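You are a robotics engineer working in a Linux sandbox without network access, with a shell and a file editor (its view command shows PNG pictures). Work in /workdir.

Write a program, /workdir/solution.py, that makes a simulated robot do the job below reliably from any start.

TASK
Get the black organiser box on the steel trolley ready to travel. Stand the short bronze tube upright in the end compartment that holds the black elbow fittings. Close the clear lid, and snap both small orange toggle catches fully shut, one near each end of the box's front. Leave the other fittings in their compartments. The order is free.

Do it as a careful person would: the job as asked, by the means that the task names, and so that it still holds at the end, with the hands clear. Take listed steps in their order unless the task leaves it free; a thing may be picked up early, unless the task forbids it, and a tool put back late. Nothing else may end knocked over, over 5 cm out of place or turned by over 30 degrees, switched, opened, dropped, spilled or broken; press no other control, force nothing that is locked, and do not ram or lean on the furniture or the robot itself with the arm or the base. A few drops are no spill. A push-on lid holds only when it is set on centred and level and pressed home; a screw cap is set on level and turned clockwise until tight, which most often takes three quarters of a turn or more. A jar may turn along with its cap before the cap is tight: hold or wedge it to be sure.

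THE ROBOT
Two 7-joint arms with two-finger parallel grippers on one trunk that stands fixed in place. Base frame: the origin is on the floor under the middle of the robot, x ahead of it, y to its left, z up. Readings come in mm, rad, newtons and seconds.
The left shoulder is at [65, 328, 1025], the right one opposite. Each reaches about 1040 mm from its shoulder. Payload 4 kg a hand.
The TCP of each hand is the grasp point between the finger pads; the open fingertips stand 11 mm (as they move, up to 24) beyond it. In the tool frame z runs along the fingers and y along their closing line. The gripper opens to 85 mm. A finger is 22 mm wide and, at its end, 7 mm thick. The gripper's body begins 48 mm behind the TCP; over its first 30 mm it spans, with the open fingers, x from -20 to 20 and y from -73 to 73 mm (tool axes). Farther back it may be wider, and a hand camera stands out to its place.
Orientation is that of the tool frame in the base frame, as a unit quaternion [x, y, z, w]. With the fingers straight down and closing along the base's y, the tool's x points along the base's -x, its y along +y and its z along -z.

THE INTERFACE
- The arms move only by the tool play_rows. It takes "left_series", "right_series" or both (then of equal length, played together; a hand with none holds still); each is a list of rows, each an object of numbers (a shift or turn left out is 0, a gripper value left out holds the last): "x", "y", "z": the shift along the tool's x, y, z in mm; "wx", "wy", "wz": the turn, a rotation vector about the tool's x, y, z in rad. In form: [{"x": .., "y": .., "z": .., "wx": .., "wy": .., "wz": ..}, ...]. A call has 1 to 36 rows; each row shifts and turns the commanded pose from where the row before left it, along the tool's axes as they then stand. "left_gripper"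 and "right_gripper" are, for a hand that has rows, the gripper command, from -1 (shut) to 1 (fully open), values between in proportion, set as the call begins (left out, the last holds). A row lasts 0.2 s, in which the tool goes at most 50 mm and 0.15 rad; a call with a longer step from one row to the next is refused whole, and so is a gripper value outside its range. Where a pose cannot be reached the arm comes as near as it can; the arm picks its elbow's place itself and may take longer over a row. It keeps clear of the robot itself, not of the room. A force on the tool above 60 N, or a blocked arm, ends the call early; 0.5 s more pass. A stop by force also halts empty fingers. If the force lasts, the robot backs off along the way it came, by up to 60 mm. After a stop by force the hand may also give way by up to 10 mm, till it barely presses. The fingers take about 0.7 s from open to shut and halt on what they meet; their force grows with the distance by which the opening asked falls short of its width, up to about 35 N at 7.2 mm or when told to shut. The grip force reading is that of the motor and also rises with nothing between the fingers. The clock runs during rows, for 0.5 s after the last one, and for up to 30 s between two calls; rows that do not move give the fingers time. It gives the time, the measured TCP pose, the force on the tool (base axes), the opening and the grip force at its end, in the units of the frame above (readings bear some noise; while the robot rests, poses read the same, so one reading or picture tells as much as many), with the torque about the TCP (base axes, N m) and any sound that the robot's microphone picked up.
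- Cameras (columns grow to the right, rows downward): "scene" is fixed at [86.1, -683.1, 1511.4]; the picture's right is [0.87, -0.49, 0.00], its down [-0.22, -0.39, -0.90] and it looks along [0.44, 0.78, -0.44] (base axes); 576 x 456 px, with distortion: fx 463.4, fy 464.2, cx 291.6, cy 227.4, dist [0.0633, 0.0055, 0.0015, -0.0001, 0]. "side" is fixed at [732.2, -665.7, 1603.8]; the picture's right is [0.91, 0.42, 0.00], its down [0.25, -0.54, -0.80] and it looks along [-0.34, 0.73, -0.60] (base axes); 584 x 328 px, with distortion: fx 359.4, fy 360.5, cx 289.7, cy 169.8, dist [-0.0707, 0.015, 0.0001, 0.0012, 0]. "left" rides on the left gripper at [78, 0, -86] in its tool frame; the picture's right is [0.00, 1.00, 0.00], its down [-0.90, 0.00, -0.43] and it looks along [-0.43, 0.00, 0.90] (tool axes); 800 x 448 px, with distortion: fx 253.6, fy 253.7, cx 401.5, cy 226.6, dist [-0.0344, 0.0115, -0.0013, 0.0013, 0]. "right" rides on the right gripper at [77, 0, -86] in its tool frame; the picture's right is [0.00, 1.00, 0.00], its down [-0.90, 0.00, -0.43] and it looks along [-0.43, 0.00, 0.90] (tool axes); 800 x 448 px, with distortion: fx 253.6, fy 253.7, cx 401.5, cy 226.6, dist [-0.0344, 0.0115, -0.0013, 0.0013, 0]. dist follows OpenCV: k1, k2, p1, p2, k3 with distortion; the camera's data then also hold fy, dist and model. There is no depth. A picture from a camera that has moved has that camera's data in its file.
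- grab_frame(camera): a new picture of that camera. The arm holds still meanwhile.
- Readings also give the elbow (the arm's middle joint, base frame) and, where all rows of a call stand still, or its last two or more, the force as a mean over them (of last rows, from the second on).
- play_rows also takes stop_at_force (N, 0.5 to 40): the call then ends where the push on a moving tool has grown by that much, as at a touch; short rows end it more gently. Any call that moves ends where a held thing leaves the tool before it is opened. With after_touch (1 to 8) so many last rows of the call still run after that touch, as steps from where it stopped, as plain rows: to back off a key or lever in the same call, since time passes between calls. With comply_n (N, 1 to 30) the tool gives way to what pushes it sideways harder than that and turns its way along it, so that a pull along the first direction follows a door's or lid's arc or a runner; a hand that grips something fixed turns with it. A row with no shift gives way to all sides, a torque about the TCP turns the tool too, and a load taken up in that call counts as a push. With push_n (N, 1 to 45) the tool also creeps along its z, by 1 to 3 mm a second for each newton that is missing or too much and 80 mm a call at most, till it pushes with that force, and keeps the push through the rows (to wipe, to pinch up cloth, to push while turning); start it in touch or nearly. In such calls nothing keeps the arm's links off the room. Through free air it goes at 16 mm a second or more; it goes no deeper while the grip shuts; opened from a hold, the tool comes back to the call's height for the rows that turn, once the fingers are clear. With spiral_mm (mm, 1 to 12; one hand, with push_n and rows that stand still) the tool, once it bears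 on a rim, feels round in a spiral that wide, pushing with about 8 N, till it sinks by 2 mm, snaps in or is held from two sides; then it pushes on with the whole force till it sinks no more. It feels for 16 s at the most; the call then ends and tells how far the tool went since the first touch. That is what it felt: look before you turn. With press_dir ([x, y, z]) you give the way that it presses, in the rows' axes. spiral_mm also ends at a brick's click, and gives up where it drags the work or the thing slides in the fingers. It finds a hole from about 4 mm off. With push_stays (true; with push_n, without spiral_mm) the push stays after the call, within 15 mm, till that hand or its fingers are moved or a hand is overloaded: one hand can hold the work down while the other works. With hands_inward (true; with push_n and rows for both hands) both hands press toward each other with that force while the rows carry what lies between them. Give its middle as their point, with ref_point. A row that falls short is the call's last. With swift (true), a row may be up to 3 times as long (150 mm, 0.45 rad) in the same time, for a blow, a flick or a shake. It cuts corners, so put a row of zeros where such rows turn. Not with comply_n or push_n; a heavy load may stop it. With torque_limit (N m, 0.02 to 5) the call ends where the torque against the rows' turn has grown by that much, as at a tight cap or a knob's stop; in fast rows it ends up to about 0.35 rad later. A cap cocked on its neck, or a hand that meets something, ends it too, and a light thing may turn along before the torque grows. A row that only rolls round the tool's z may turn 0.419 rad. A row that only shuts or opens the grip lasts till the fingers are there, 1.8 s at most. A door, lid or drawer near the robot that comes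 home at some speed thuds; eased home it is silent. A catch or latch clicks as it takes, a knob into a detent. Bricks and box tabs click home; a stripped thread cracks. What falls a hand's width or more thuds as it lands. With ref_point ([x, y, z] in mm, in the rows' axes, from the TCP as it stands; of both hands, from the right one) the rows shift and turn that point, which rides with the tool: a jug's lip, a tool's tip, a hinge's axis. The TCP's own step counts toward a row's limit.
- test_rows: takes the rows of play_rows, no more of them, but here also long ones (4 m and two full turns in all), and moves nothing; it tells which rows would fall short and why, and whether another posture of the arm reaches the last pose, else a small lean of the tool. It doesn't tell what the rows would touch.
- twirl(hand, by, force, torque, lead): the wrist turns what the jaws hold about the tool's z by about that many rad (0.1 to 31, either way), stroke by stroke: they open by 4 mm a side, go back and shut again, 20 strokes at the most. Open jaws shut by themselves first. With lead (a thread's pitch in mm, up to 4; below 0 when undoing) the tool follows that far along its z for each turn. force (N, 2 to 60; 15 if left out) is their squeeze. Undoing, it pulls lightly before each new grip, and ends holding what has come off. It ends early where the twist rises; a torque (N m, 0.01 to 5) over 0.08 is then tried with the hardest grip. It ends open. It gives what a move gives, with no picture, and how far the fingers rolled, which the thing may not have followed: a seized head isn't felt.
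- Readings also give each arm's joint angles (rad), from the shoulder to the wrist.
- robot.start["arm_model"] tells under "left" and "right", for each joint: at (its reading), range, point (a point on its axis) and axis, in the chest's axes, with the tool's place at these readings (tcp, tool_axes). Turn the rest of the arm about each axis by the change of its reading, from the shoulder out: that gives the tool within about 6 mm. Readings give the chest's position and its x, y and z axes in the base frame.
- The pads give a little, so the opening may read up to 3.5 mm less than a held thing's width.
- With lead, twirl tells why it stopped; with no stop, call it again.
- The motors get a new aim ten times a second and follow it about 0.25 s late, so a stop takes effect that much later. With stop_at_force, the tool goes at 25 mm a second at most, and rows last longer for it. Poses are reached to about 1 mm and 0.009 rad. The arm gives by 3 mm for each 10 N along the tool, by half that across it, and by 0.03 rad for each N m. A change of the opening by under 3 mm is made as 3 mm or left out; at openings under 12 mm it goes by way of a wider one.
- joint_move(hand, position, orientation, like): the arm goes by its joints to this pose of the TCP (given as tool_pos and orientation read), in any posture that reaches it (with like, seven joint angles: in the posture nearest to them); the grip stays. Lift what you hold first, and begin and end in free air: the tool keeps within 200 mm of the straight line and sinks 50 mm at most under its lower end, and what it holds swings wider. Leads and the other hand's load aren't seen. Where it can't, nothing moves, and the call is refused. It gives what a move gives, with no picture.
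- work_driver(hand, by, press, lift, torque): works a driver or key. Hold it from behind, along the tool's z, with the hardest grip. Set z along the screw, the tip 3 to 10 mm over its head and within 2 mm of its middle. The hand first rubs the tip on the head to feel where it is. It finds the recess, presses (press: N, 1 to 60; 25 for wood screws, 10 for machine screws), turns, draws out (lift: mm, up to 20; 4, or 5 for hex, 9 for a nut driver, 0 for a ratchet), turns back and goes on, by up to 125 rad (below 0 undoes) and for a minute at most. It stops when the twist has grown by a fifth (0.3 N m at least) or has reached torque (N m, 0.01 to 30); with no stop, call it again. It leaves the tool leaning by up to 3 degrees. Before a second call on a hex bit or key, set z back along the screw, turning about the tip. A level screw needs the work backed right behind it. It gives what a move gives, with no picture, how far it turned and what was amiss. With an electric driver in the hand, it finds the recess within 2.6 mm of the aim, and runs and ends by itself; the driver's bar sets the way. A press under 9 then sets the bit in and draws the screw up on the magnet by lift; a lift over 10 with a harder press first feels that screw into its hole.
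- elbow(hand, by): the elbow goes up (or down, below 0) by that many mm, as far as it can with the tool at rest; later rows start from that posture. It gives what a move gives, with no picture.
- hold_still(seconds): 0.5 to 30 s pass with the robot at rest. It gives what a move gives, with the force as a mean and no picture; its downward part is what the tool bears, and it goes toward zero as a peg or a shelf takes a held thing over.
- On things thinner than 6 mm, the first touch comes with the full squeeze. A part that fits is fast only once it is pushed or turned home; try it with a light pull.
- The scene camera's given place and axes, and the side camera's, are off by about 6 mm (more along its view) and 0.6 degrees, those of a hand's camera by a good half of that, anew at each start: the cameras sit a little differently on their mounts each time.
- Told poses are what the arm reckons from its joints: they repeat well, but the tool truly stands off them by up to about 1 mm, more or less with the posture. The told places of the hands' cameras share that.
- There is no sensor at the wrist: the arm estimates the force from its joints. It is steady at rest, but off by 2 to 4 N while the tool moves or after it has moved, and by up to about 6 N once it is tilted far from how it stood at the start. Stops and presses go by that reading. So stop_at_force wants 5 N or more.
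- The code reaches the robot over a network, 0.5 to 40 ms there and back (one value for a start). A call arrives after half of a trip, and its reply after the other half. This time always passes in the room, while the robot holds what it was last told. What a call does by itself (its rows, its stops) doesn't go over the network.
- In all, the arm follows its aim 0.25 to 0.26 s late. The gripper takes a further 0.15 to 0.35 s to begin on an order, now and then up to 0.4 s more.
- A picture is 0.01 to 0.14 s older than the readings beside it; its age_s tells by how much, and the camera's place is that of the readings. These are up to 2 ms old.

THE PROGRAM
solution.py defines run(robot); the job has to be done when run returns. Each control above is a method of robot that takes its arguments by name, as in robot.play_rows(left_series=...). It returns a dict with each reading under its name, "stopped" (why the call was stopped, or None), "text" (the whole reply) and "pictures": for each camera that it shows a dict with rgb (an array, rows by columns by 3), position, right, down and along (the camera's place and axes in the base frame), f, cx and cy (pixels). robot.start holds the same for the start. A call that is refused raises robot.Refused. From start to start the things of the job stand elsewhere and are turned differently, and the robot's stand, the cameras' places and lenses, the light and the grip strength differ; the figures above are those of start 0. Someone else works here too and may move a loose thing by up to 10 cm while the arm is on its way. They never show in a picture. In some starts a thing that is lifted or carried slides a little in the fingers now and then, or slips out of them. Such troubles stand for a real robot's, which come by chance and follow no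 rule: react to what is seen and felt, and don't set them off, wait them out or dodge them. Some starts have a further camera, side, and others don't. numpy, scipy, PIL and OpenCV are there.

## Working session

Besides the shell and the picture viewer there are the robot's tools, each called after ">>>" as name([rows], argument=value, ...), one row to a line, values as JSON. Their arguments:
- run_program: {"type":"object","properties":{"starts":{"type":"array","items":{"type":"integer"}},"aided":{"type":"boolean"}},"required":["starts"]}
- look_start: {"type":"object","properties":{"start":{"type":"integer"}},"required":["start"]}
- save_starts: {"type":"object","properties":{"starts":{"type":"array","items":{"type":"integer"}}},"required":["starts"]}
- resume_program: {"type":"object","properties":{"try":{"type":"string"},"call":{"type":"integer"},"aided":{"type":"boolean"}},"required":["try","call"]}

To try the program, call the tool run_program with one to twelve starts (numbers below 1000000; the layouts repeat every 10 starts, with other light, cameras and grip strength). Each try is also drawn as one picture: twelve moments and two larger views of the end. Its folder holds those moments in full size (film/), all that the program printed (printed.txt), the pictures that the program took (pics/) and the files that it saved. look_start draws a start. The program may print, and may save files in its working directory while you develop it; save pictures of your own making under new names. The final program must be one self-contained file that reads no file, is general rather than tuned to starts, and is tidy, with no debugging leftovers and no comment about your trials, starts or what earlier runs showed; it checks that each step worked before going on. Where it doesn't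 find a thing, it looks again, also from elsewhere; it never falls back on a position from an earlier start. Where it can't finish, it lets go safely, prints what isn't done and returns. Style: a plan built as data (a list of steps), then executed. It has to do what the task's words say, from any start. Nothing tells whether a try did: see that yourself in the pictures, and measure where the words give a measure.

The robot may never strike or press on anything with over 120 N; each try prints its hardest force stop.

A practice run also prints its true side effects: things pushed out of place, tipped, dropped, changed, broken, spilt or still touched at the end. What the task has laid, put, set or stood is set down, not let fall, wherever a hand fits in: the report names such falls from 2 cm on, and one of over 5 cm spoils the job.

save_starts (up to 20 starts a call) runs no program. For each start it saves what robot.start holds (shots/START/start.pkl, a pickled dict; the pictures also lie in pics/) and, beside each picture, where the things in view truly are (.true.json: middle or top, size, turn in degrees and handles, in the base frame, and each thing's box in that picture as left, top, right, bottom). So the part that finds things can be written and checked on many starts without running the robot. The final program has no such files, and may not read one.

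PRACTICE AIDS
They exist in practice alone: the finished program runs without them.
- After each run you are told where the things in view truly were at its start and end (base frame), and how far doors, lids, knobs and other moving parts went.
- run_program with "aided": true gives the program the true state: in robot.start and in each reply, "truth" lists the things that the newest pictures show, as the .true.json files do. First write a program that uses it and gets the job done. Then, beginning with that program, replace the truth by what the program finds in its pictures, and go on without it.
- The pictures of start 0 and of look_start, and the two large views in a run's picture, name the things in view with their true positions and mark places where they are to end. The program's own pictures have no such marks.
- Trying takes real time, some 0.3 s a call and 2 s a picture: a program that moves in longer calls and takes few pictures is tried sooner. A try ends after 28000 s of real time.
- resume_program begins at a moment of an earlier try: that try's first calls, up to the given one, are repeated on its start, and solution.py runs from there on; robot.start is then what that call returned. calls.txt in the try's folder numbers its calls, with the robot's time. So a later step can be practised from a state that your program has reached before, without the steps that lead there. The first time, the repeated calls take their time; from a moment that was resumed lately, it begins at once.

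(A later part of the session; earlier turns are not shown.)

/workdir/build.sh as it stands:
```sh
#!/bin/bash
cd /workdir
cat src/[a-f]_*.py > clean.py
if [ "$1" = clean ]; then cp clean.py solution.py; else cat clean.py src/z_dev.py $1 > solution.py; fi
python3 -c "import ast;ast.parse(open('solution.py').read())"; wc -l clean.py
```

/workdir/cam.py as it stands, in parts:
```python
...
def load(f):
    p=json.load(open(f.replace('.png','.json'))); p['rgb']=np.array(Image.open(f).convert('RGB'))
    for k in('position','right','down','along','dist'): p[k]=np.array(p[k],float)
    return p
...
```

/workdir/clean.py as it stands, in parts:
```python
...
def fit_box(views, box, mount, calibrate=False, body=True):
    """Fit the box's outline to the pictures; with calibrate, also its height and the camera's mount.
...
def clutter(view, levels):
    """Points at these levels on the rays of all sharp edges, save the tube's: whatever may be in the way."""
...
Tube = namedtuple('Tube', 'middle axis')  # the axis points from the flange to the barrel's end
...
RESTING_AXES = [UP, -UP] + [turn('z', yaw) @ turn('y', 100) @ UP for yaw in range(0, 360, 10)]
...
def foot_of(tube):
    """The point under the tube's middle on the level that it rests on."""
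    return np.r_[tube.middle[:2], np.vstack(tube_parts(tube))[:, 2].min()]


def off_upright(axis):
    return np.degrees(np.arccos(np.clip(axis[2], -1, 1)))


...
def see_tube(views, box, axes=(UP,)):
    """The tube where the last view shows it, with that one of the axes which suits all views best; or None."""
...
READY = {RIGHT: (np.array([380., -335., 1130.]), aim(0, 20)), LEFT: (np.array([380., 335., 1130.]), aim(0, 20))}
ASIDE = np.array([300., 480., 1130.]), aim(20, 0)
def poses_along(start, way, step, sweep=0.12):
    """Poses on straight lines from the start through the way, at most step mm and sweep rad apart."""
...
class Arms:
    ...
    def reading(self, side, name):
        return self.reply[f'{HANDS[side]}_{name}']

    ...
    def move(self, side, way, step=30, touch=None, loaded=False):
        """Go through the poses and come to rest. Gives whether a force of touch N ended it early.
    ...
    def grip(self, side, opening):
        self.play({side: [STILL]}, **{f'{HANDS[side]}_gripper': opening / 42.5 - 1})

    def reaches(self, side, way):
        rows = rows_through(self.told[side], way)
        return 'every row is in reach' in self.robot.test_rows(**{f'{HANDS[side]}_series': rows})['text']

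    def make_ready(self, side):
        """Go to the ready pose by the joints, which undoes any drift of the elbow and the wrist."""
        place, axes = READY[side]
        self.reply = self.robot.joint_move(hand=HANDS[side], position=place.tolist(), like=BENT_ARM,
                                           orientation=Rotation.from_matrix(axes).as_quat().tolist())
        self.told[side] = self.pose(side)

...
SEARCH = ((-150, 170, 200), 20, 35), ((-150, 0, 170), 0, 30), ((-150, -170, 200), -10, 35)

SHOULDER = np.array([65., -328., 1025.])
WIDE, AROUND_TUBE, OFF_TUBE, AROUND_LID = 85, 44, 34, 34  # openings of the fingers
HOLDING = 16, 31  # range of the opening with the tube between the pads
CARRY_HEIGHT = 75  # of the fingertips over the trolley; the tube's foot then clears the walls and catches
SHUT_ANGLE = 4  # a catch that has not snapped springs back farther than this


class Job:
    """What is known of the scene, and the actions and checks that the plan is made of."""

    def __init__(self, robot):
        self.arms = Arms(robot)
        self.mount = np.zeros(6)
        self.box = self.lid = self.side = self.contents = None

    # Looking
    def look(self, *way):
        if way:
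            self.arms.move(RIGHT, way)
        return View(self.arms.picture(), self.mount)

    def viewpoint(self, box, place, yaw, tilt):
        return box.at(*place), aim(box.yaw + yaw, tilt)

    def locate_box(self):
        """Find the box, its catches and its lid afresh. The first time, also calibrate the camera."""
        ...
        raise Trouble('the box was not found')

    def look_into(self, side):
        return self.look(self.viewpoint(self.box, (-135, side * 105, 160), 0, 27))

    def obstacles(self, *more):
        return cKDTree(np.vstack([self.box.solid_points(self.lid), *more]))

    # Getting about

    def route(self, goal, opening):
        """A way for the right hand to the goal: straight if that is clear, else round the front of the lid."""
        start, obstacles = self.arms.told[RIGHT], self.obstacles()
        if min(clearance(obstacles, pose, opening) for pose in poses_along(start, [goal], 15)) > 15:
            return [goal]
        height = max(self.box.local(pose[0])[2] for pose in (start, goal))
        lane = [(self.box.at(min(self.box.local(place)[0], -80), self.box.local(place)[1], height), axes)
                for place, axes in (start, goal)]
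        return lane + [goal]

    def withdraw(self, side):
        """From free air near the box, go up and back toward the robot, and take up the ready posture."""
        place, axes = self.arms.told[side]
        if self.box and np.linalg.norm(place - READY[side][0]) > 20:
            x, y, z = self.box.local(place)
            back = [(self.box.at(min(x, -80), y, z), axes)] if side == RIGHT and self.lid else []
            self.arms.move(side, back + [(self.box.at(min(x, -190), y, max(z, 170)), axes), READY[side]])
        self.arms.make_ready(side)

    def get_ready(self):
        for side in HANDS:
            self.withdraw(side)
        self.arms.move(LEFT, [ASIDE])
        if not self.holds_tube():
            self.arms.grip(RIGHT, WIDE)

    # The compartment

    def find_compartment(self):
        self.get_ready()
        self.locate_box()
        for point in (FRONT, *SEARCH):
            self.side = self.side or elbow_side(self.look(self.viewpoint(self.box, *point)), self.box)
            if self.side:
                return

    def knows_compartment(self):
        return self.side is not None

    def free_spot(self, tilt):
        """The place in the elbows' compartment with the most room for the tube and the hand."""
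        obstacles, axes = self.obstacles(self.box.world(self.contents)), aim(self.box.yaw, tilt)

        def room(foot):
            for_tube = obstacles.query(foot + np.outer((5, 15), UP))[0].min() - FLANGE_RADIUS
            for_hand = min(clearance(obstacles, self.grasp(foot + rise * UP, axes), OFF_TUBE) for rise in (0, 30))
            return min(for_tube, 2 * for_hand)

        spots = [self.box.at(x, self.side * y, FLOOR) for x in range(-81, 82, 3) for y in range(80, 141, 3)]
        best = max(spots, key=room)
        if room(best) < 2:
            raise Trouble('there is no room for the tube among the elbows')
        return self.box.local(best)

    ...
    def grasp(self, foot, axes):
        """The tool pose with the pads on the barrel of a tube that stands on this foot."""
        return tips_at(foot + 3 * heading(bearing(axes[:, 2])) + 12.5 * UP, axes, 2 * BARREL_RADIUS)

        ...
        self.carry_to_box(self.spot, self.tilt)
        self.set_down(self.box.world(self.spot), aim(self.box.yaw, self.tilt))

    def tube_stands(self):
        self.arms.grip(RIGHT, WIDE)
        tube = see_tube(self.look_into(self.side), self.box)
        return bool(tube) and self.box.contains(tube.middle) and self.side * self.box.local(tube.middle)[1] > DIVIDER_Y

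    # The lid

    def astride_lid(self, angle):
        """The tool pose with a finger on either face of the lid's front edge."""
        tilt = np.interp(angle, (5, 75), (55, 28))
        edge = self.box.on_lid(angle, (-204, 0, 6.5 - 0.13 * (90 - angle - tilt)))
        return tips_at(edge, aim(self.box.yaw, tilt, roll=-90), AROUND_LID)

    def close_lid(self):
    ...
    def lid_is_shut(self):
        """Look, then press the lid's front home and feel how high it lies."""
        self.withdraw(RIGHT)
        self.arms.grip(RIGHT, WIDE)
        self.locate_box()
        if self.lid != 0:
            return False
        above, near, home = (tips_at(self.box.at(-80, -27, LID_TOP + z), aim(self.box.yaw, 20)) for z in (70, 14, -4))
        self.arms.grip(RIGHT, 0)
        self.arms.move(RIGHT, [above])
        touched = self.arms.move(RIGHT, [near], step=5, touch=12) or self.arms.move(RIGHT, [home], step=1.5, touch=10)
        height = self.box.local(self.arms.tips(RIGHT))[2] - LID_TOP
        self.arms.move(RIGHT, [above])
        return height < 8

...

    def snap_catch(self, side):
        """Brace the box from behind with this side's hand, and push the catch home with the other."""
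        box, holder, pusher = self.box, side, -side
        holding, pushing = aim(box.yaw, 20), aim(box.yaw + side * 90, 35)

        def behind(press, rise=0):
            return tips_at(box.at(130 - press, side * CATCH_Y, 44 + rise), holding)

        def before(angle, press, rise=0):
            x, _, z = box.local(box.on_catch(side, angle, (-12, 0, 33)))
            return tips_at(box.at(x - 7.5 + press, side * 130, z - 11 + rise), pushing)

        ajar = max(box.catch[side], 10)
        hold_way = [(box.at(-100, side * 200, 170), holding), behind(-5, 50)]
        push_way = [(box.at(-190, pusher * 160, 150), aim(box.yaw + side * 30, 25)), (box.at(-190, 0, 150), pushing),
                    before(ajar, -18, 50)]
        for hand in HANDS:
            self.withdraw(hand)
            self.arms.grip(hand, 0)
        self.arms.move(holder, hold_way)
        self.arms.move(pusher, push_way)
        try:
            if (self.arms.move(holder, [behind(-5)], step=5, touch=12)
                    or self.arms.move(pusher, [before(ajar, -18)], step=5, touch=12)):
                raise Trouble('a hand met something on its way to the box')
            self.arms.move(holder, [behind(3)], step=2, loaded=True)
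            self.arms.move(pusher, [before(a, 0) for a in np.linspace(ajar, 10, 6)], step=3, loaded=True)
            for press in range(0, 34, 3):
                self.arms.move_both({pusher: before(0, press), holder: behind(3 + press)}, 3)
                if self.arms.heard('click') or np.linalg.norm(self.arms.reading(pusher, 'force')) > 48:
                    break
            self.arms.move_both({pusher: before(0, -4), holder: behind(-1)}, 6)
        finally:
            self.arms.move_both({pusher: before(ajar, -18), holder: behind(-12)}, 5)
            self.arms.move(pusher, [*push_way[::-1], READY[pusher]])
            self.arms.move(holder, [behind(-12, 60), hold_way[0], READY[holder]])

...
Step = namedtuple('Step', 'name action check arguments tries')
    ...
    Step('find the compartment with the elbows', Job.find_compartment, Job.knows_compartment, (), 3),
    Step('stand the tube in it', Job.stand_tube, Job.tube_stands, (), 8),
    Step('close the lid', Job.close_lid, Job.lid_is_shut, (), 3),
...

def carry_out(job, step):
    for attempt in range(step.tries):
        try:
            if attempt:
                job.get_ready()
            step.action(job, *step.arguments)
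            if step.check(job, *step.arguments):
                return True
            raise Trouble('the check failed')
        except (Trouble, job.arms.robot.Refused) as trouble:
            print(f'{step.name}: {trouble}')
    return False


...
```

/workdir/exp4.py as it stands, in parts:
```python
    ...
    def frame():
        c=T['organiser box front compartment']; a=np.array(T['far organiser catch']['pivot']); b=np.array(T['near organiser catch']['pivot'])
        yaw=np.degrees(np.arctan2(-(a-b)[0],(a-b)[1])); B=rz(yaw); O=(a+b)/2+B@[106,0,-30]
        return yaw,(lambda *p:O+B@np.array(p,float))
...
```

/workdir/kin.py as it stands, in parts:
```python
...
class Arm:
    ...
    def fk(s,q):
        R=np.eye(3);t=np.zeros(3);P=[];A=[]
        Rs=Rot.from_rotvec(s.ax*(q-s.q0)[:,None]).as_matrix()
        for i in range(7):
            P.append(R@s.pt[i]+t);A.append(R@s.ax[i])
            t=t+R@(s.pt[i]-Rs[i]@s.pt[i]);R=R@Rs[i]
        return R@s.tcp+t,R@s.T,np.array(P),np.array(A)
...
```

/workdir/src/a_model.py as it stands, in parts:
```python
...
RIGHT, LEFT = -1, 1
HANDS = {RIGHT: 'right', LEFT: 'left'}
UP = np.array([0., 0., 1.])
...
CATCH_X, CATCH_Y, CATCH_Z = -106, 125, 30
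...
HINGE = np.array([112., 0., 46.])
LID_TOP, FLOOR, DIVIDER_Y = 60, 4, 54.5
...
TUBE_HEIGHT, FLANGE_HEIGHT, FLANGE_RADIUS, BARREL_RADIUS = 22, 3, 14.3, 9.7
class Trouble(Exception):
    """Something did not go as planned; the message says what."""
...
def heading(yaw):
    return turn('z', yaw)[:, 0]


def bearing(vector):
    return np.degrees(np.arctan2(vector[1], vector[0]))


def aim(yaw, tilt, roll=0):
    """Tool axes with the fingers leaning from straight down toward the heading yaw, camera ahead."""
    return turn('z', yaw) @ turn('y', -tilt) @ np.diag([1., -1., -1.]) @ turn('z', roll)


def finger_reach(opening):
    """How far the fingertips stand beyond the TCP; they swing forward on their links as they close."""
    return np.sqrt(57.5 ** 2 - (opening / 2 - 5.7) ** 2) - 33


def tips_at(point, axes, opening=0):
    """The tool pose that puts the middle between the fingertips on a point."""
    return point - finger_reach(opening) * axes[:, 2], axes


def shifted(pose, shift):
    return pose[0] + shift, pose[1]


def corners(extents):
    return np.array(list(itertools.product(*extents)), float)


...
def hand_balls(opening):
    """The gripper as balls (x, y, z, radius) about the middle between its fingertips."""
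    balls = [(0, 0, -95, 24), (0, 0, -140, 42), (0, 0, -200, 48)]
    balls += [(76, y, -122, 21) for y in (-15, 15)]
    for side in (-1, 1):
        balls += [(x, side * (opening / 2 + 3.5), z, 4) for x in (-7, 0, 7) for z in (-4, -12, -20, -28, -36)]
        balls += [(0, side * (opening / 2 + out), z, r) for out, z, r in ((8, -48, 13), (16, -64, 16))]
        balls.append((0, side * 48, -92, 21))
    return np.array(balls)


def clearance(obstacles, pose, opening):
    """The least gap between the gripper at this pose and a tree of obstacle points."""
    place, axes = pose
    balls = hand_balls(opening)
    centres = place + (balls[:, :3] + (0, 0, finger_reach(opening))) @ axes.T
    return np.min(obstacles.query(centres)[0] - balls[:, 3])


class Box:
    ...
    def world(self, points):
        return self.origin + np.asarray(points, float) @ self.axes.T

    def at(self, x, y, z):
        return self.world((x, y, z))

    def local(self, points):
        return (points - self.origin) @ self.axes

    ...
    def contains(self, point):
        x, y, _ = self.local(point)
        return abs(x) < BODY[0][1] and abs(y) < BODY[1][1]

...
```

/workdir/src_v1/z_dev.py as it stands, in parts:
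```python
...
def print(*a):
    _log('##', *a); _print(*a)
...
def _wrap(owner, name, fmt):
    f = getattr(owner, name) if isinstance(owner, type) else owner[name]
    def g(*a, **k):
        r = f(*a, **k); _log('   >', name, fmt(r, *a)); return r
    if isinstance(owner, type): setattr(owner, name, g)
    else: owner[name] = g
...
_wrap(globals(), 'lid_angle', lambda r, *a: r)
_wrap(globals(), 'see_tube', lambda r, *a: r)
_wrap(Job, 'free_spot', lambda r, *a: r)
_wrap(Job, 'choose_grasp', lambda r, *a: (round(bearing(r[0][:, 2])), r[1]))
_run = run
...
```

```bash
cd /workdir; python3 - <<'E'
s=open('src/e_job.py').read()
def sub(a,b):
    global s
    assert s.count(a)==1,(a,s.count(a)); s=s.replace(a,b)
sub('''SHOULDER = np.array([65., -328., 1025.])
WIDE, AROUND_TUBE, OFF_TUBE, AROUND_LID = 85, 44, 34, 34  # openings of the fingers
HOLDING = 16, 31  # range of the opening with the tube between the pads
CARRY_HEIGHT = 75  # of the fingertips over the trolley; the tube's foot then clears the walls and catches
''','''SHOULDERS = {side: np.array([65., side * 328., 1025.]) for side in HANDS}
WIDE, AROUND_TUBE, OFF_TUBE, AROUND_LID = 85, 40, 34, 34  # openings of the fingers
HOLDING = 16, 35  # range of the opening with the tube between the pads
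CARRY_HEIGHT = 75  # of the fingertips over the trolley; the tube's foot then clears the walls and catches
TILTS = 55, 40, 25, 10, 0, -12, -25  # of a hand that turns the tube up; below 0 the camera hangs low
''')
sub('''        self.box = self.lid = self.side = self.contents = None
''','''        self.box = self.lid = None
        self.side = None  # the end of the box with the elbows
        self.bench = None  # a free place beside the box, and the things around it
        self.held = {}  # the tube in the frame of the hand that has it
''')
a=s.index('    # Getting about'); b=s.index('    # The compartment')
s=s[:a]+'''    # Getting about

    def route(self, hand, goal, opening, *then):
        """A clear way in reach to the goal and on, straight or round the front of the lid; or None."""
        start, obstacles = self.arms.told[hand], self.obstacles()
        least = min(17, *(clearance(obstacles, pose, opening) for pose in (start, goal))) - 2
        (x0, y0, z0), (x1, y1, z1) = (self.box.local(pose[0]) for pose in (start, goal))
        height = max(z0, z1)
        lane = [(self.box.at(min(x0, -80), y0, height), start[1]),
                (self.box.at(-80, (y0 + y1) / 2, height + 10), aim(self.box.yaw, 25)),
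                (self.box.at(min(x1, -80), y1, height), goal[1])]
        for way in ([goal], lane + [goal]):
            clear = all(clearance(obstacles, pose, opening) > least for pose in poses_along(start, way, 15))
            if clear and self.arms.reaches(hand, way + list(then)):
                return way
        return None

    def travel(self, hand, goal, opening):
        """Take the hand to the goal, calmly if it carries the tube."""
        way = self.route(hand, goal, opening)
        if not way:
            raise Trouble(f'there is no clear way for the {HANDS[hand]} hand')
        self.arms.move(hand, way, step=15 if hand in self.held else 30)

    def withdraw(self, hand):
        """From free air near the box, go up and back toward the robot, and take up the ready posture."""
        place, axes = self.arms.told[hand]
        if self.box and np.linalg.norm(place - READY[hand][0]) > 20:
            x, y, z = self.box.local(place)
            back = [(self.box.at(min(x, -80), y, z), axes)] if self.lid else []
            self.arms.move(hand, back + [(self.box.at(min(x, -190), y, max(z, 170)), axes), READY[hand]])
        self.arms.make_ready(hand)

    def get_ready(self):
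        """Empty the hands and take them clear, with the right one open and ready to look."""
        for hand in list(self.held):
            if self.arms.reading(hand, 'opening') > HOLDING[0]:
                self.put_on_bench(hand)
        self.held.clear()
        for hand in HANDS:
            self.withdraw(hand)
        self.arms.move(LEFT, [ASIDE])
        self.arms.grip(RIGHT, WIDE)

'''+s[b:]
a=s.index('    def free_spot'); b=s.index('    # The lid')
s=s[:a]+'''    def free_spot(self, contents, tilt):
        """The place in the elbows' compartment with the most room for the tube and the hand, in the box frame."""
        obstacles, axes = self.obstacles(contents), aim(self.box.yaw, tilt)

        def room(foot):
            for_tube = obstacles.query(foot + np.outer((5, 15), UP))[0].min() - FLANGE_RADIUS
            for_hand = min(clearance(obstacles, grasp(foot + rise * UP, axes), OFF_TUBE) for rise in (0, 30))
            return min(for_tube, 2 * for_hand)

        spots = [self.box.at(x, self.side * y, FLOOR) for x in range(-81, 82, 3) for y in range(80, 141, 3)]
        best = max(spots, key=room)
        if room(best) < 2:
            raise Trouble('there is no room for the tube among the elbows')
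        return self.box.local(best)

    # Finding the tube

    def find_tube(self):
        """Where the tube roughly is. The first sight of it also gives a free place on its side of the box."""
        for point in SEARCH:
            view = self.look(self.viewpoint(self.box, *point))
            tube = see_tube([view], self.box)
            if tube and self.bench is None:
                around, side = self.clutter(view), np.sign(self.box.local(tube.middle)[1])
                spots = [self.box.at(x, side * y, 0) for x in range(-50, 21, 10) for y in range(215, 246, 5)]
                self.bench = spots[np.argmax(self.obstacles(around).query(spots)[0])], around
            if tube:
                return tube
        raise Trouble('the tube was not found')

    def approaches(self, tube):
        """Tool axes with which the right hand's camera looks down on the tube, the most comfortable first."""
        comfortable = (bearing(tube.middle - SHOULDERS[RIGHT]) + self.box.yaw) / 2
        options = itertools.product(self.box.yaw + np.arange(-90, 91, 15), (40, 50, 30))
        ranked = sorted(options, key=lambda option: abs(option[0] - comfortable) + 2.5 * abs(option[1] - 42))
        return [aim(yaw, tilt) for yaw, tilt in ranked]

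    def look_at_tube(self, tube, back, rise):
        obstacles = self.obstacles()
        for axes, farther in itertools.product(self.approaches(tube), (0, 40)):
            pose = tips_at(tube.middle - (back + farther) * heading(bearing(axes[:, 2])) + rise * UP, axes, WIDE)
            if clearance(obstacles, pose, WIDE) > 12 and (way := self.route(RIGHT, pose, WIDE)):
                return self.look(*way)
        raise Trouble('the tube is out of reach')

    def inspect_tube(self, rough):
        """How the tube rests and what is around it, from two close views."""
        views = [self.look_at_tube(rough, 80, 105)]
        if first := see_tube(views, self.box):
            views.append(self.look_at_tube(first, 25, 70))
            tube = see_tube(views, self.box, RESTING_AXES)
            if tube and np.linalg.norm(tube.middle - first.middle) < 12:
                return tube, self.clutter(views[0])
        raise Trouble('the tube is no longer where it was seen')

    def in_place(self, tube):
        in_compartment = self.box.contains(tube.middle) and self.side * self.box.local(tube.middle)[1] > DIVIDER_Y
        return in_compartment and off_upright(tube.axis) == 0

    # Handling the tube

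    def hover(self, pose):
        """The same pose with the fingertips at carrying height."""
        tips = pose[0] + finger_reach(2 * BARREL_RADIUS) * pose[1][:, 2]
        return shifted(pose, (CARRY_HEIGHT - self.box.local(tips)[2]) * UP)

    def choose(self, options, around, gaps):
        """The first option (hand, pose) in reach among those that leave the widest of the gaps; or None."""
        obstacles = self.obstacles(around)
        rooms = [min(clearance(obstacles, shifted(pose, rise * UP), AROUND_TUBE) for rise in (0, 15, 30, 60))
                 for _, pose in options]
        for most, least in zip((np.inf, *gaps), gaps):
            for (hand, pose), room in zip(options, rooms):
                if least <= room < most and self.route(hand, self.hover(pose), AROUND_TUBE, pose):
                    return hand, pose
        return None

    def pick_tube(self, hand, pose, tube, watch):
        """Close in on the tube, take it and lift it. With watch, look again and follow it at each stop."""
        self.arms.grip(hand, AROUND_TUBE)
        self.travel(hand, self.hover(pose), AROUND_TUBE)
        try:
            for rise, leeway in ((30, 10), (0, 4)):
                if self.arms.move(hand, [shifted(pose, rise * UP)], step=4, touch=10):
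                    raise Trouble('the fingers met something on their way to the tube')
                seen = see_tube([self.look()], self.box) if watch else tube
                if seen is None or np.linalg.norm(seen.middle - tube.middle) > leeway:
                    raise Trouble('the tube has been moved')
                pose, tube = shifted(pose, seen.middle - tube.middle), seen
                self.arms.move(hand, [shifted(pose, rise * UP)])
            self.arms.grip(hand, 0)
            if not HOLDING[0] < self.arms.reading(hand, 'opening') < HOLDING[1]:
                self.arms.grip(hand, AROUND_TUBE)
                raise Trouble('the fingers missed the tube')
            self.held[hand] = Tube((tube.middle - pose[0]) @ pose[1], tube.axis @ pose[1])
        finally:
            self.arms.move(hand, [self.hover(pose)], step=15)

    def resting(self, hand, foot, axes):
        """The tool pose at which the held tube comes down on this foot."""
        return foot - foot_of(Tube(*(axes @ vector for vector in self.held[hand]))), axes

    def set_down(self, hand, pose, above, opening):
        """From above, lower the held tube by touch, let go and rise clear of it."""
        try:
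            self.arms.move(hand, [shifted(pose, 30 * UP)], step=10)
            if not self.arms.move(hand, [shifted(pose, 10 * UP)], step=4, touch=12):
                self.arms.move(hand, [shifted(pose, -2 * UP)], step=1.5, touch=8)
            if self.arms.pose(hand)[0][2] > pose[0][2] + 12:
                raise Trouble('the tube met something above its place')
            self.arms.grip(hand, opening)
            del self.held[hand]
        finally:
            self.arms.move(hand, [shifted(pose, 30 * UP), above], step=10)

    def put_on_bench(self, hand):
        """Set the held tube down beside the box, turned as near to upright as the hand can."""
        foot, around = self.bench
        options = [(hand, self.resting(hand, foot, aim(yaw, tilt))) for yaw in range(-150, 151, 30) for tilt in TILTS]
        options.sort(key=lambda option: max(off_upright(option[1][1] @ self.held[hand].axis), 15) + strain(*option))
        if not (choice := self.choose(options, around, gaps=(5, 0))):
            raise Trouble('there is no room to set the tube down')
        self.travel(hand, self.hover(choice[1]), AROUND_TUBE)
        self.set_down(hand, choice[1], self.hover(choice[1]), AROUND_TUBE)

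    def turn_up(self, tube, around):
        """Take a tube that has fallen over or is hard to get at, with either hand, and put it on the bench."""
        def promise(option):
            in_hand = tube.axis @ option[1][1]
            return max(min(off_upright(aim(0, tilt) @ in_hand) for tilt in TILTS), 15) + strain(*option)

        lying = abs(tube.axis[2]) < 0.5
        yaws = bearing(tube.axis) + corners([range(0, 360, 90), (0, -12, 12)]).sum(1) if lying else range(0, 360, 15)
        options = [(hand, grasp(foot_of(tube), aim(yaw, tilt))) for hand in HANDS for yaw in yaws for tilt in TILTS]
        self.withdraw(RIGHT)
        choice = self.choose(sorted((option for option in options if strain(*option) < 16), key=promise),
                             around, gaps=(4, 1, -2))
        if not choice:
            raise Trouble('the fingers have no room at the tube')
        self.pick_tube(*choice, tube, watch=False)
        self.put_on_bench(choice[0])

    def stand_tube(self):
        self.locate_box()
        contents = clutter(self.look_into(self.side), self.box.origin[2] + np.array([10, 20]))
        tube, around = self.inspect_tube(self.find_tube())
        if self.in_place(tube):
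            return
        options = [(RIGHT, grasp(foot_of(tube), axes)) for axes in self.approaches(tube)]
        if off_upright(tube.axis) or not (choice := self.choose(options, around, gaps=(8, 4, 0))):
            self.turn_up(tube, around)
            raise Trouble('it had to be turned up or brought into the open first')
        tilt = off_upright(-choice[1][1][:, 2])
        spot = self.free_spot(contents, tilt)
        self.pick_tube(*choice, tube, watch=True)
        self.put_in_box(spot, tilt)

    def put_in_box(self, spot, tilt):
        """Bring the tube before its spot, make sure that the box still stands where it stood, and set it in."""
        def above(x):
            return tips_at(self.box.at(x, spot[1], CARRY_HEIGHT), aim(self.box.yaw, tilt))

        self.travel(RIGHT, above(min(spot[0], 0) - 25), OFF_TUBE)
        box, _, support = fit_box([self.look()], self.box, self.mount)
        if support < 0.6 or np.linalg.norm(box.origin - self.box.origin) > 5:
            self.locate_box()
        self.travel(RIGHT, above(spot[0] - 25), OFF_TUBE)
        pose = self.resting(RIGHT, self.box.world(spot), aim(self.box.yaw, tilt))
        self.set_down(RIGHT, pose, above(spot[0] - 25), OFF_TUBE)

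    def tube_stands(self):
        self.arms.grip(RIGHT, WIDE)
        rough = see_tube([self.look_into(self.side)], self.box)
        return bool(rough) and self.in_place(self.inspect_tube(rough)[0])

'''+s[b:]
sub('''    def obstacles(self, *more):''','''    def clutter(self, view):
        return clutter(view, self.box.origin[2] + np.array([8, 19, 30]))

    def obstacles(self, *more):''')
sub('''class Job:''','''def grasp(foot, axes):
    """The tool pose with the pads on a tube that rests on this foot, and the fingertips just off the ground."""
    lean = axes[:, 2] * (1, 1, 0)
    return tips_at(foot + 4.7 * lean + (5.5 + 11 * np.linalg.norm(lean)) * UP, axes, 2 * BARREL_RADIUS)


def strain(hand, pose):
    """A cost for how far the wrist is from its shoulder; at 16 the arm is stretched out."""
    return np.linalg.norm(pose[0] - 290 * pose[1][:, 2] - SHOULDERS[hand]) / 48


class Job:''')
sub('''        touched = self.arms.move(RIGHT, [near], step=5, touch=12) or self.arms.move(RIGHT, [home], step=1.5, touch=10)
''','''        if not self.arms.move(RIGHT, [near], step=5, touch=12):
            self.arms.move(RIGHT, [home], step=1.5, touch=10)
''')
sub('''    def snap_catch(self, side):
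        """Brace the box from behind with this side's hand, and push the catch home with the other."""
        box, holder, pusher = self.box, side, -side
        holding, pushing = aim(box.yaw, 20), aim(box.yaw + side * 90, 35)

        def behind(press, rise=0):
            return tips_at(box.at(130 - press, side * CATCH_Y, 44 + rise), holding)
''','''    def brace(self, side, tilt, press, rise):
        """The tool pose with the shut fingers hooked over the lid's back edge, behind this side's catch."""
        axes = aim(self.box.yaw, tilt)
        return tips_at(self.box.at(HINGE[0] - press, side * CATCH_Y, LID_TOP + rise) + axes @ (11.5, 0, 21), axes)

    def snap_catch(self, side):
        """Brace the box from behind with this side's hand, and push the catch home with the other."""
        box, holder, pusher = self.box, side, -side
        for hand in HANDS:
            self.withdraw(hand)
            self.arms.grip(hand, 0)
        tilt = next((tilt for tilt in (20, 30) if self.arms.reaches(holder, [self.brace(side, tilt, -30, 50)])), 40)
        holding, pushing = aim(box.yaw, tilt), aim(box.yaw + side * 90, 35)

        def behind(press, rise=0):
            return self.brace(side, tilt, press, rise)
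''')
sub('''        for hand in HANDS:
            self.withdraw(hand)
            self.arms.grip(hand, 0)
        self.arms.move(holder, hold_way)''','''        self.arms.move(holder, hold_way)''')
sub('behind(-12, 60)','behind(-12, 50)')
open('src/e_job.py','w').write(s)

s=open('src/a_model.py').read()
sub('(0, 0, -200, 48)]','(0, 0, -200, 48), (0, 0, -270, 52)]')
open('src/a_model.py','w').write(s)

s=open('src/f_plan.py').read()
sub("Job.tube_stands, (), 8)","Job.tube_stands, (), 10)")
sub('''def carry_out(job, step):
    for attempt in range(step.tries):
        try:
            if attempt:
                job.get_ready()''','''CLEAR_AWAY = Step('take the hands clear', Job.get_ready, Job.hands_are_empty, (), 3)


def carry_out(job, step):
    for attempt in range(step.tries):
        try:
            if attempt:
                job.get_ready()''')
sub(''']

CLEAR_AWAY''',''']
CLEAR_AWAY''') if ''']

CLEAR_AWAY''' in s else None
s=s.replace(']\n\n\nCLEAR_AWAY',']\nCLEAR_AWAY')
sub('''    job.get_ready()
    if steps:''','''    if not carry_out(job, CLEAR_AWAY):
        steps.append(CLEAR_AWAY)
    if steps:''')
open('src/f_plan.py','w').write(s)
s=open('src/e_job.py').read()
sub('''    # The compartment
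''','''    def hands_are_empty(self):
        return not self.held

    # The compartment
''')
open('src/e_job.py','w').write(s)
s=open('src/z_dev.py').read()
sub("_wrap(Job, 'choose_grasp', lambda r, *a: (round(bearing(r[0][:, 2])), r[1]))","_wrap(Job, 'choose', lambda r, j, o, ar: r and (r[0], 'yaw', round(bearing(np.cross(r[1][1][:, 1], -UP))), 'tilt', round(np.degrees(np.arcsin(r[1][1][2, 0]))), 'room', round(min(clearance(j.obstacles(ar), shifted(r[1], z * UP), AROUND_TUBE) for z in (0, 15, 30, 60)), 1), 'strain', round(strain(*r), 1)))")
sub("_wrap(globals(), 'see_tube', lambda r, *a: r)","_wrap(globals(), 'see_tube', lambda r, *a: r and f'{r.middle} polar {off_upright(r.axis):.0f} dir {bearing(r.axis):.0f}')")
open('src/z_dev.py','w').write(s)
E
./build.sh; cat src/f_plan.py; python3 - <<'E'
import pickle,numpy as np
exec(open('/workdir/clean.py').read())
s=pickle.load(open('/workdir/shots/0/start.pkl','rb'))
m=s['arm_model']['right']; P=np.array(m['point']); print(P, m['tcp'])
import sys; sys.path.insert(0,'/workdir')
from kin import Arm
A=Arm(m)
for q4 in (0.03,0.3,0.6,1):
    x,R,Pp,Ax=A.fk(np.array([0,0.3,0,q4,0,1.2,0.]))
    print(q4,strain(-1,(x,R)),np.linalg.norm(x-Pp[5]), (Pp[5]-x)@R)
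E
```

```text
957 clean.py
# -------------------------------------------------------------------------------------------- plan

Step = namedtuple('Step', 'name action check arguments tries')

PLAN = [
    Step('find the compartment with the elbows', Job.find_compartment, Job.knows_compartment, (), 3),
    Step('stand the tube in it', Job.stand_tube, Job.tube_stands, (), 10),
    Step('close the lid', Job.close_lid, Job.lid_is_shut, (), 3),
    Step('snap the right catch', Job.snap_catch, Job.catch_is_shut, (RIGHT,), 3),
    Step('snap the left catch', Job.snap_catch, Job.catch_is_shut, (LEFT,), 3),
]
CLEAR_AWAY = Step('take the hands clear', Job.get_ready, Job.hands_are_empty, (), 3)


def carry_out(job, step):
    for attempt in range(step.tries):
        try:
            if attempt:
                job.get_ready()
            step.action(job, *step.arguments)
            if step.check(job, *step.arguments):
                return True
            raise Trouble('the check failed')
        except (Trouble, job.arms.robot.Refused) as trouble:
            print(f'{step.name}: {trouble}')
    return False


def run(robot):
    job = Job(robot)
    steps = list(PLAN)
    while steps and carry_out(job, steps[0]):
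        print(f'{steps.pop(0).name}: done')
    if not carry_out(job, CLEAR_AWAY):
        steps.append(CLEAR_AWAY)
    if steps:
        print('Not done: ' + '; '.join(step.name for step in steps))
[[  60.  -330.  -128.4]
 [  54.9 -328.4    0. ]
 [  67.5 -266.8  200.9]
 [  89.1 -201.8  399.9]
 [ 278.5 -288.5  408.7]
 [ 373.4 -335.2  414.2]
 [ 374.  -335.6  246.7]] [374.4, -336.0, 104.7]
0.03 15.425006468883586 309.50265687079025 [-7.15962531e-02  9.77241699e-02 -3.09505420e+02]
0.3 15.187721485938399 309.50265687079036 [-7.15962531e-02  9.77241699e-02 -3.09505420e+02]
0.6 14.606313186082273 309.5026568707902 [-7.15962531e-02  9.77241699e-02 -3.09505420e+02]
1 13.335472979927962 309.5026568707904 [-7.15962531e-02  9.77241699e-02 -3.09505420e+02]
```

```bash
cd /workdir; python3 - <<'E'
s=open('src/e_job.py').read()
def sub(a,b):
    global s
    assert s.count(a)==1,(a,s.count(a)); s=s.replace(a,b)
sub('''def strain(hand, pose):
    """A cost for how far the wrist is from its shoulder; at 16 the arm is stretched out."""
    return np.linalg.norm(pose[0] - 290 * pose[1][:, 2] - SHOULDERS[hand]) / 48
''','''def stretch(hand, pose):
    """How far the wrist is from its shoulder, as a share of the arm's length."""
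    return np.linalg.norm(pose[0] - 310 * pose[1][:, 2] - SHOULDERS[hand]) / 735


def merit(off, option):
    """A rank for a way of turning the tube that leaves it so far off upright: nearly upright and unstretched first."""
    return max(off, 15) + 15 * stretch(*option)
''')
sub("options.sort(key=lambda option: max(off_upright(option[1][1] @ self.held[hand].axis), 15) + strain(*option))","options.sort(key=lambda option: merit(off_upright(option[1][1] @ self.held[hand].axis), option))")
sub("return max(min(off_upright(aim(0, tilt) @ in_hand) for tilt in TILTS), 15) + strain(*option)","return merit(min(off_upright(aim(0, tilt) @ in_hand) for tilt in TILTS), option)")
sub('''        choice = self.choose(sorted((option for option in options if strain(*option) < 16), key=promise),
                             around, gaps=(4, 1, -2))
        if not choice:''','''        if not (choice := self.choose(sorted(options, key=promise), around, gaps=(4, 1, -2))):''')
sub('''        obstacles = self.obstacles(around)
        rooms =''','''        obstacles, options = self.obstacles(around), [option for option in options if stretch(*option) < 0.99]
        rooms =''')
open('src/e_job.py','w').write(s)
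s=open('src/z_dev.py').read()
sub("round(strain(*r), 1)","round(stretch(*r), 2)")
open('src/z_dev.py','w').write(s)
E
./build.sh; python3 -m pyflakes clean.py 2>&1 | head
```

```text
960 clean.py
python3.13: No module named pyflakes
```

>>> run_program(starts=[1,3,9], aided=true)

```text
start 1: the program ran to its end; ended at 559 s after 336 calls; force stops 0; side effects: count bush tipped; tray s1 was pushed out of place; picture: runs/010_start1/film.png
truly, at the start (base frame, mm): bronze bush middle [541.0, 224.0, 931.0], turned 135.0 degrees; organiser box front compartment top [561.0, -100.0, 924.0], turned -6.0 degrees; organiser box lid middle [662.0, -1.0, 1076.0], turned to 75.0 degrees (shut 0.0, open 100.0); near organiser catch middle [433.0, -101.0, 957.0], turned to 45.0 degrees (shut 0.0, open 70.0); far organiser catch middle [461.0, 147.0, 957.0], turned to 45.0 degrees (shut 0.0, open 70.0); six millimetre elbow fitting middle [481.0, -111.0, 932.0], turned -10.0 degrees; six millimetre push-in fitting middle [505.0, 93.0, 938.0], turned -5.0 degrees; six millimetre elbow fitting middle [560.0, -120.0, 932.0], turned -7.0 degrees; six millimetre elbow fitting middle [485.0, -72.0, 932.0], turned -6.0 degrees; six millimetre elbow fitting middle [526.0, -76.0, 932.0], turned -5.0 degrees; six millimetre push-in fitting middle [556.0, 86.0, 938.0], turned -6.0 degrees; six millimetre push-in fitting middle [581.0, 85.0, 938.0], turned -8.0 degrees; six millimetre elbow fitting middle [636.0, -129.0, 932.0], turned -8.0 degrees; six millimetre push-in fitting middle [607.0, 80.0, 938.0], turned -8.0 degrees; slot nut middle [495.0, -17.0, 928.0], turned -11.0 degrees; slot nut middle [525.0, -19.0, 928.0], turned -2.0 degrees
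truly, at the end (base frame, mm): bronze bush middle [729.0, 264.0, 931.0], turned -82.0 degrees; organiser box front compartment top [561.0, -100.0, 924.0], turned -6.0 degrees; organiser box lid middle [662.0, -1.0, 1076.0], turned to 75.0 degrees (shut 0.0, open 100.0); near organiser catch middle [433.0, -101.0, 957.0], turned to 45.0 degrees (shut 0.0, open 70.0); far organiser catch middle [461.0, 147.0, 957.0], turned to 45.0 degrees (shut 0.0, open 70.0); six millimetre elbow fitting middle [481.0, -111.0, 932.0], turned -10.0 degrees; six millimetre elbow fitting middle [560.0, -120.0, 932.0], turned -7.0 degrees; six millimetre elbow fitting middle [485.0, -72.0, 932.0], turned -6.0 degrees; six millimetre elbow fitting middle [526.0, -76.0, 932.0], turned -5.0 degrees; six millimetre elbow fitting middle [636.0, -129.0, 932.0], turned -8.0 degrees; slot nut middle [495.0, -17.0, 928.0], turned -11.0 degrees; slot nut middle [525.0, -19.0, 928.0], turned -2.0 degrees; slot nut middle [555.0, -22.0, 928.0], turned -6.0 degrees; slot nut middle [613.0, -30.0, 928.0], turned -10.0 degrees; organiser box middle [566.0, 10.0, 942.0], turned -6.0 degrees; slot nut middle [644.0, -33.0, 928.0], turned -8.0 degrees
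truly, parts that move: organiser box lid turns from 0 (shut) to 100 (open) degrees: 75 at the start, 75 to 75 on the way, 75 at the end; near organiser catch turns from 0 (shut) to 70 (open) degrees: 45 at the start, 45 to 45 on the way, 45 at the end; far organiser catch turns from 0 (shut) to 70 (open) degrees: 45 at the start, 45 to 45 on the way, 45 at the end
find the compartment with the elbows: done
stand the tube in it: the check failed
stand the tube in it: it had to be turned up or brought into the open first
stand the tube in it: stopped in row 3 (left hand): the held thing left the tool; the commanded pose is now the measured one
stand the tube in it: stopped in row 3 (left hand): the held thing left the tool; the commanded pose is now the measured one
stand the tube in it: stopped in row 2 (left hand): the held thing left the tool; the commanded pose is now the measured one
stand the tube in it: the fingers missed the tube
stand the tube in it: stopped in row 3 (left hand): the held thing left the tool; the commanded pose is now the measured one
stand the tube in it: stopped in row 3 (left hand): the held thing left the tool; the commanded pose is now the measured one
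stand the tube in it: the fingers have no room at the tube
stand the tube in it: the fingers have no room at the tube
Not done: stand the tube in it; close the lid; snap the right catch; snap the left catch

start 3: the program ran to its end; ended at 134 s after 85 calls; force stops 0; side effects: none; picture: runs/010_start3/film.png
truly, at the start (base frame, mm): bronze bush middle [568.0, 205.0, 931.0], turned -116.0 degrees; organiser box front compartment top [584.0, -180.0, 924.0], turned 0.0 degrees; organiser box lid middle [673.0, -70.0, 1076.0], turned to 75.0 degrees (shut 0.0, open 100.0); near organiser catch middle [457.0, -195.0, 957.0], turned to 45.0 degrees (shut 0.0, open 70.0); far organiser catch middle [457.0, 55.0, 957.0], turned to 45.0 degrees (shut 0.0, open 70.0); six millimetre elbow fitting middle [505.0, -199.0, 932.0], turned -4.0 degrees; six millimetre elbow fitting middle [506.0, -160.0, 932.0], turned 0.0 degrees; six millimetre elbow fitting middle [546.0, -159.0, 932.0], turned 1.0 degrees; six millimetre elbow fitting middle [585.0, -199.0, 932.0], turned 0.0 degrees; slot nut middle [509.0, -104.0, 928.0], turned -5.0 degrees; slot nut middle [539.0, -103.0, 928.0], turned 4.0 degrees; slot nut middle [569.0, -103.0, 928.0], turned 0.0 degrees; six millimetre elbow fitting middle [661.0, -201.0, 932.0], turned -2.0 degrees; organiser box middle [577.0, -70.0, 942.0], turned 0.0 degrees; slot nut middle [628.0, -104.0, 928.0], turned -3.0 degrees; six millimetre push-in fitting middle [507.0, 6.0, 938.0], turned 2.0 degrees
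truly, at the end (base frame, mm): bronze bush middle [545.0, -65.0, 935.0], turned -100.0 degrees; organiser box front compartment top [584.0, -180.0, 924.0], turned 0.0 degrees; organiser box lid middle [673.0, -70.0, 1076.0], turned to 75.0 degrees (shut 0.0, open 100.0); near organiser catch middle [457.0, -195.0, 957.0], turned to 45.0 degrees (shut 0.0, open 70.0); far organiser catch middle [457.0, 55.0, 957.0], turned to 45.0 degrees (shut 0.0, open 70.0); six millimetre elbow fitting middle [506.0, -160.0, 932.0], turned 0.0 degrees; six millimetre elbow fitting middle [505.0, -199.0, 932.0], turned -4.0 degrees; slot nut middle [509.0, -104.0, 928.0], turned -5.0 degrees; six millimetre elbow fitting middle [546.0, -159.0, 932.0], turned 1.0 degrees; slot nut middle [539.0, -103.0, 928.0], turned 4.0 degrees; six millimetre push-in fitting middle [507.0, 6.0, 938.0], turned 2.0 degrees; slot nut middle [569.0, -103.0, 928.0], turned 0.0 degrees; organiser box middle [577.0, -70.0, 942.0], turned 0.0 degrees; six millimetre elbow fitting middle [585.0, -199.0, 932.0], turned 0.0 degrees; six millimetre push-in fitting middle [559.0, 4.0, 938.0], turned 1.0 degrees; six millimetre push-in fitting middle [584.0, 6.0, 938.0], turned -2.0 degrees
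truly, parts that move: organiser box lid turns from 0 (shut) to 100 (open) degrees: 75 at the start, 75 to 75 on the way, 75 at the end; near organiser catch turns from 0 (shut) to 70 (open) degrees: 45 at the start, 45 to 45 on the way, 45 at the end; far organiser catch turns from 0 (shut) to 70 (open) degrees: 45 at the start, 45 to 45 on the way, 45 at the end
find the compartment with the elbows: done
stand the tube in it: stopped in row 20 (right hand): the held thing left the tool; the commanded pose is now the measured one
stand the tube in it: stopped in row 6 (right hand): the held thing left the tool; the commanded pose is now the measured one
stand the tube in it: the right hand fell short of its aim
stand the tube in it: the right hand fell short of its aim
stand the tube in it: the right hand fell short of its aim
stand the tube in it: the right hand fell short of its aim
stand the tube in it: the right hand fell short of its aim
stand the tube in it: the right hand fell short of its aim
stand the tube in it: the right hand fell short of its aim
stand the tube in it: the right hand fell short of its aim
take the hands clear: the right hand fell short of its aim
take the hands clear: the right hand fell short of its aim
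take the hands clear: the right hand fell short of its aim
Not done: stand the tube in it; close the lid; snap the right catch; snap the left catch; take the hands clear

start 9: the program ran to its end; ended at 658 s after 413 calls; force stops 0; side effects: none; picture: runs/010_start9/film.png
truly, at the start (base frame, mm): bronze bush middle [654.0, 116.0, 931.0], turned 108.0 degrees; organiser box front compartment top [600.0, -265.0, 924.0], turned -6.0 degrees; organiser box lid middle [700.0, -165.0, 1076.0], turned to 75.0 degrees (shut 0.0, open 100.0); near organiser catch middle [472.0, -268.0, 957.0], turned to 45.0 degrees (shut 0.0, open 70.0); far organiser catch middle [497.0, -19.0, 957.0], turned to 45.0 degrees (shut 0.0, open 70.0); six millimetre elbow fitting middle [520.0, -277.0, 932.0], turned -10.0 degrees; six millimetre elbow fitting middle [524.0, -238.0, 932.0], turned -5.0 degrees; six millimetre elbow fitting middle [564.0, -241.0, 932.0], turned -5.0 degrees; slot nut middle [533.0, -182.0, 928.0], turned -11.0 degrees; six millimetre elbow fitting middle [599.0, -285.0, 932.0], turned -6.0 degrees; slot nut middle [563.0, -184.0, 928.0], turned -1.0 degrees; slot nut middle [593.0, -187.0, 928.0], turned -6.0 degrees; organiser box middle [604.0, -155.0, 942.0], turned -6.0 degrees; six millimetre elbow fitting middle [675.0, -294.0, 932.0], turned -8.0 degrees; six millimetre push-in fitting middle [542.0, -73.0, 938.0], turned -4.0 degrees; slot nut middle [652.0, -194.0, 928.0], turned -9.0 degrees
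truly, at the end (base frame, mm): bronze bush middle [591.0, 97.0, 931.0], turned -60.0 degrees; organiser box front compartment top [600.0, -265.0, 924.0], turned -6.0 degrees; organiser box lid middle [700.0, -165.0, 1076.0], turned to 75.0 degrees (shut 0.0, open 100.0); near organiser catch middle [472.0, -267.0, 957.0], turned to 45.0 degrees (shut 0.0, open 70.0); far organiser catch middle [497.0, -19.0, 957.0], turned to 45.0 degrees (shut 0.0, open 70.0); six millimetre elbow fitting middle [520.0, -277.0, 932.0], turned -10.0 degrees; six millimetre elbow fitting middle [524.0, -237.0, 932.0], turned -5.0 degrees; six millimetre elbow fitting middle [564.0, -241.0, 932.0], turned -5.0 degrees; slot nut middle [533.0, -182.0, 928.0], turned -11.0 degrees; six millimetre elbow fitting middle [599.0, -285.0, 932.0], turned -6.0 degrees; slot nut middle [563.0, -184.0, 928.0], turned -1.0 degrees; slot nut middle [593.0, -187.0, 928.0], turned -6.0 degrees; organiser box middle [604.0, -155.0, 942.0], turned -6.0 degrees; six millimetre elbow fitting middle [675.0, -294.0, 932.0], turned -8.0 degrees; six millimetre push-in fitting middle [542.0, -73.0, 938.0], turned -4.0 degrees; slot nut middle [652.0, -194.0, 928.0], turned -9.0 degrees
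truly, parts that move: organiser box lid turns from 0 (shut) to 100 (open) degrees: 75 at the start, 75 to 75 on the way, 75 at the end; near organiser catch turns from 0 (shut) to 70 (open) degrees: 45 at the start, 45 to 45 on the way, 45 at the end; far organiser catch turns from 0 (shut) to 70 (open) degrees: 45 at the start, 45 to 45 on the way, 45 at the end
find the compartment with the elbows: done
stand the tube in it: the check failed
stand the tube in it: it had to be turned up or brought into the open first
stand the tube in it: stopped in row 2 (left hand): the held thing left the tool; the commanded pose is now the measured one
stand the tube in it: it had to be turned up or brought into the open first
stand the tube in it: the check failed
stand the tube in it: it had to be turned up or brought into the open first
stand the tube in it: the fingers missed the tube
stand the tube in it: the fingers missed the tube
stand the tube in it: it had to be turned up or brought into the open first
stand the tube in it: it had to be turned up or brought into the open first
Not done: stand the tube in it; close the lid; snap the right catch; snap the left catch
```

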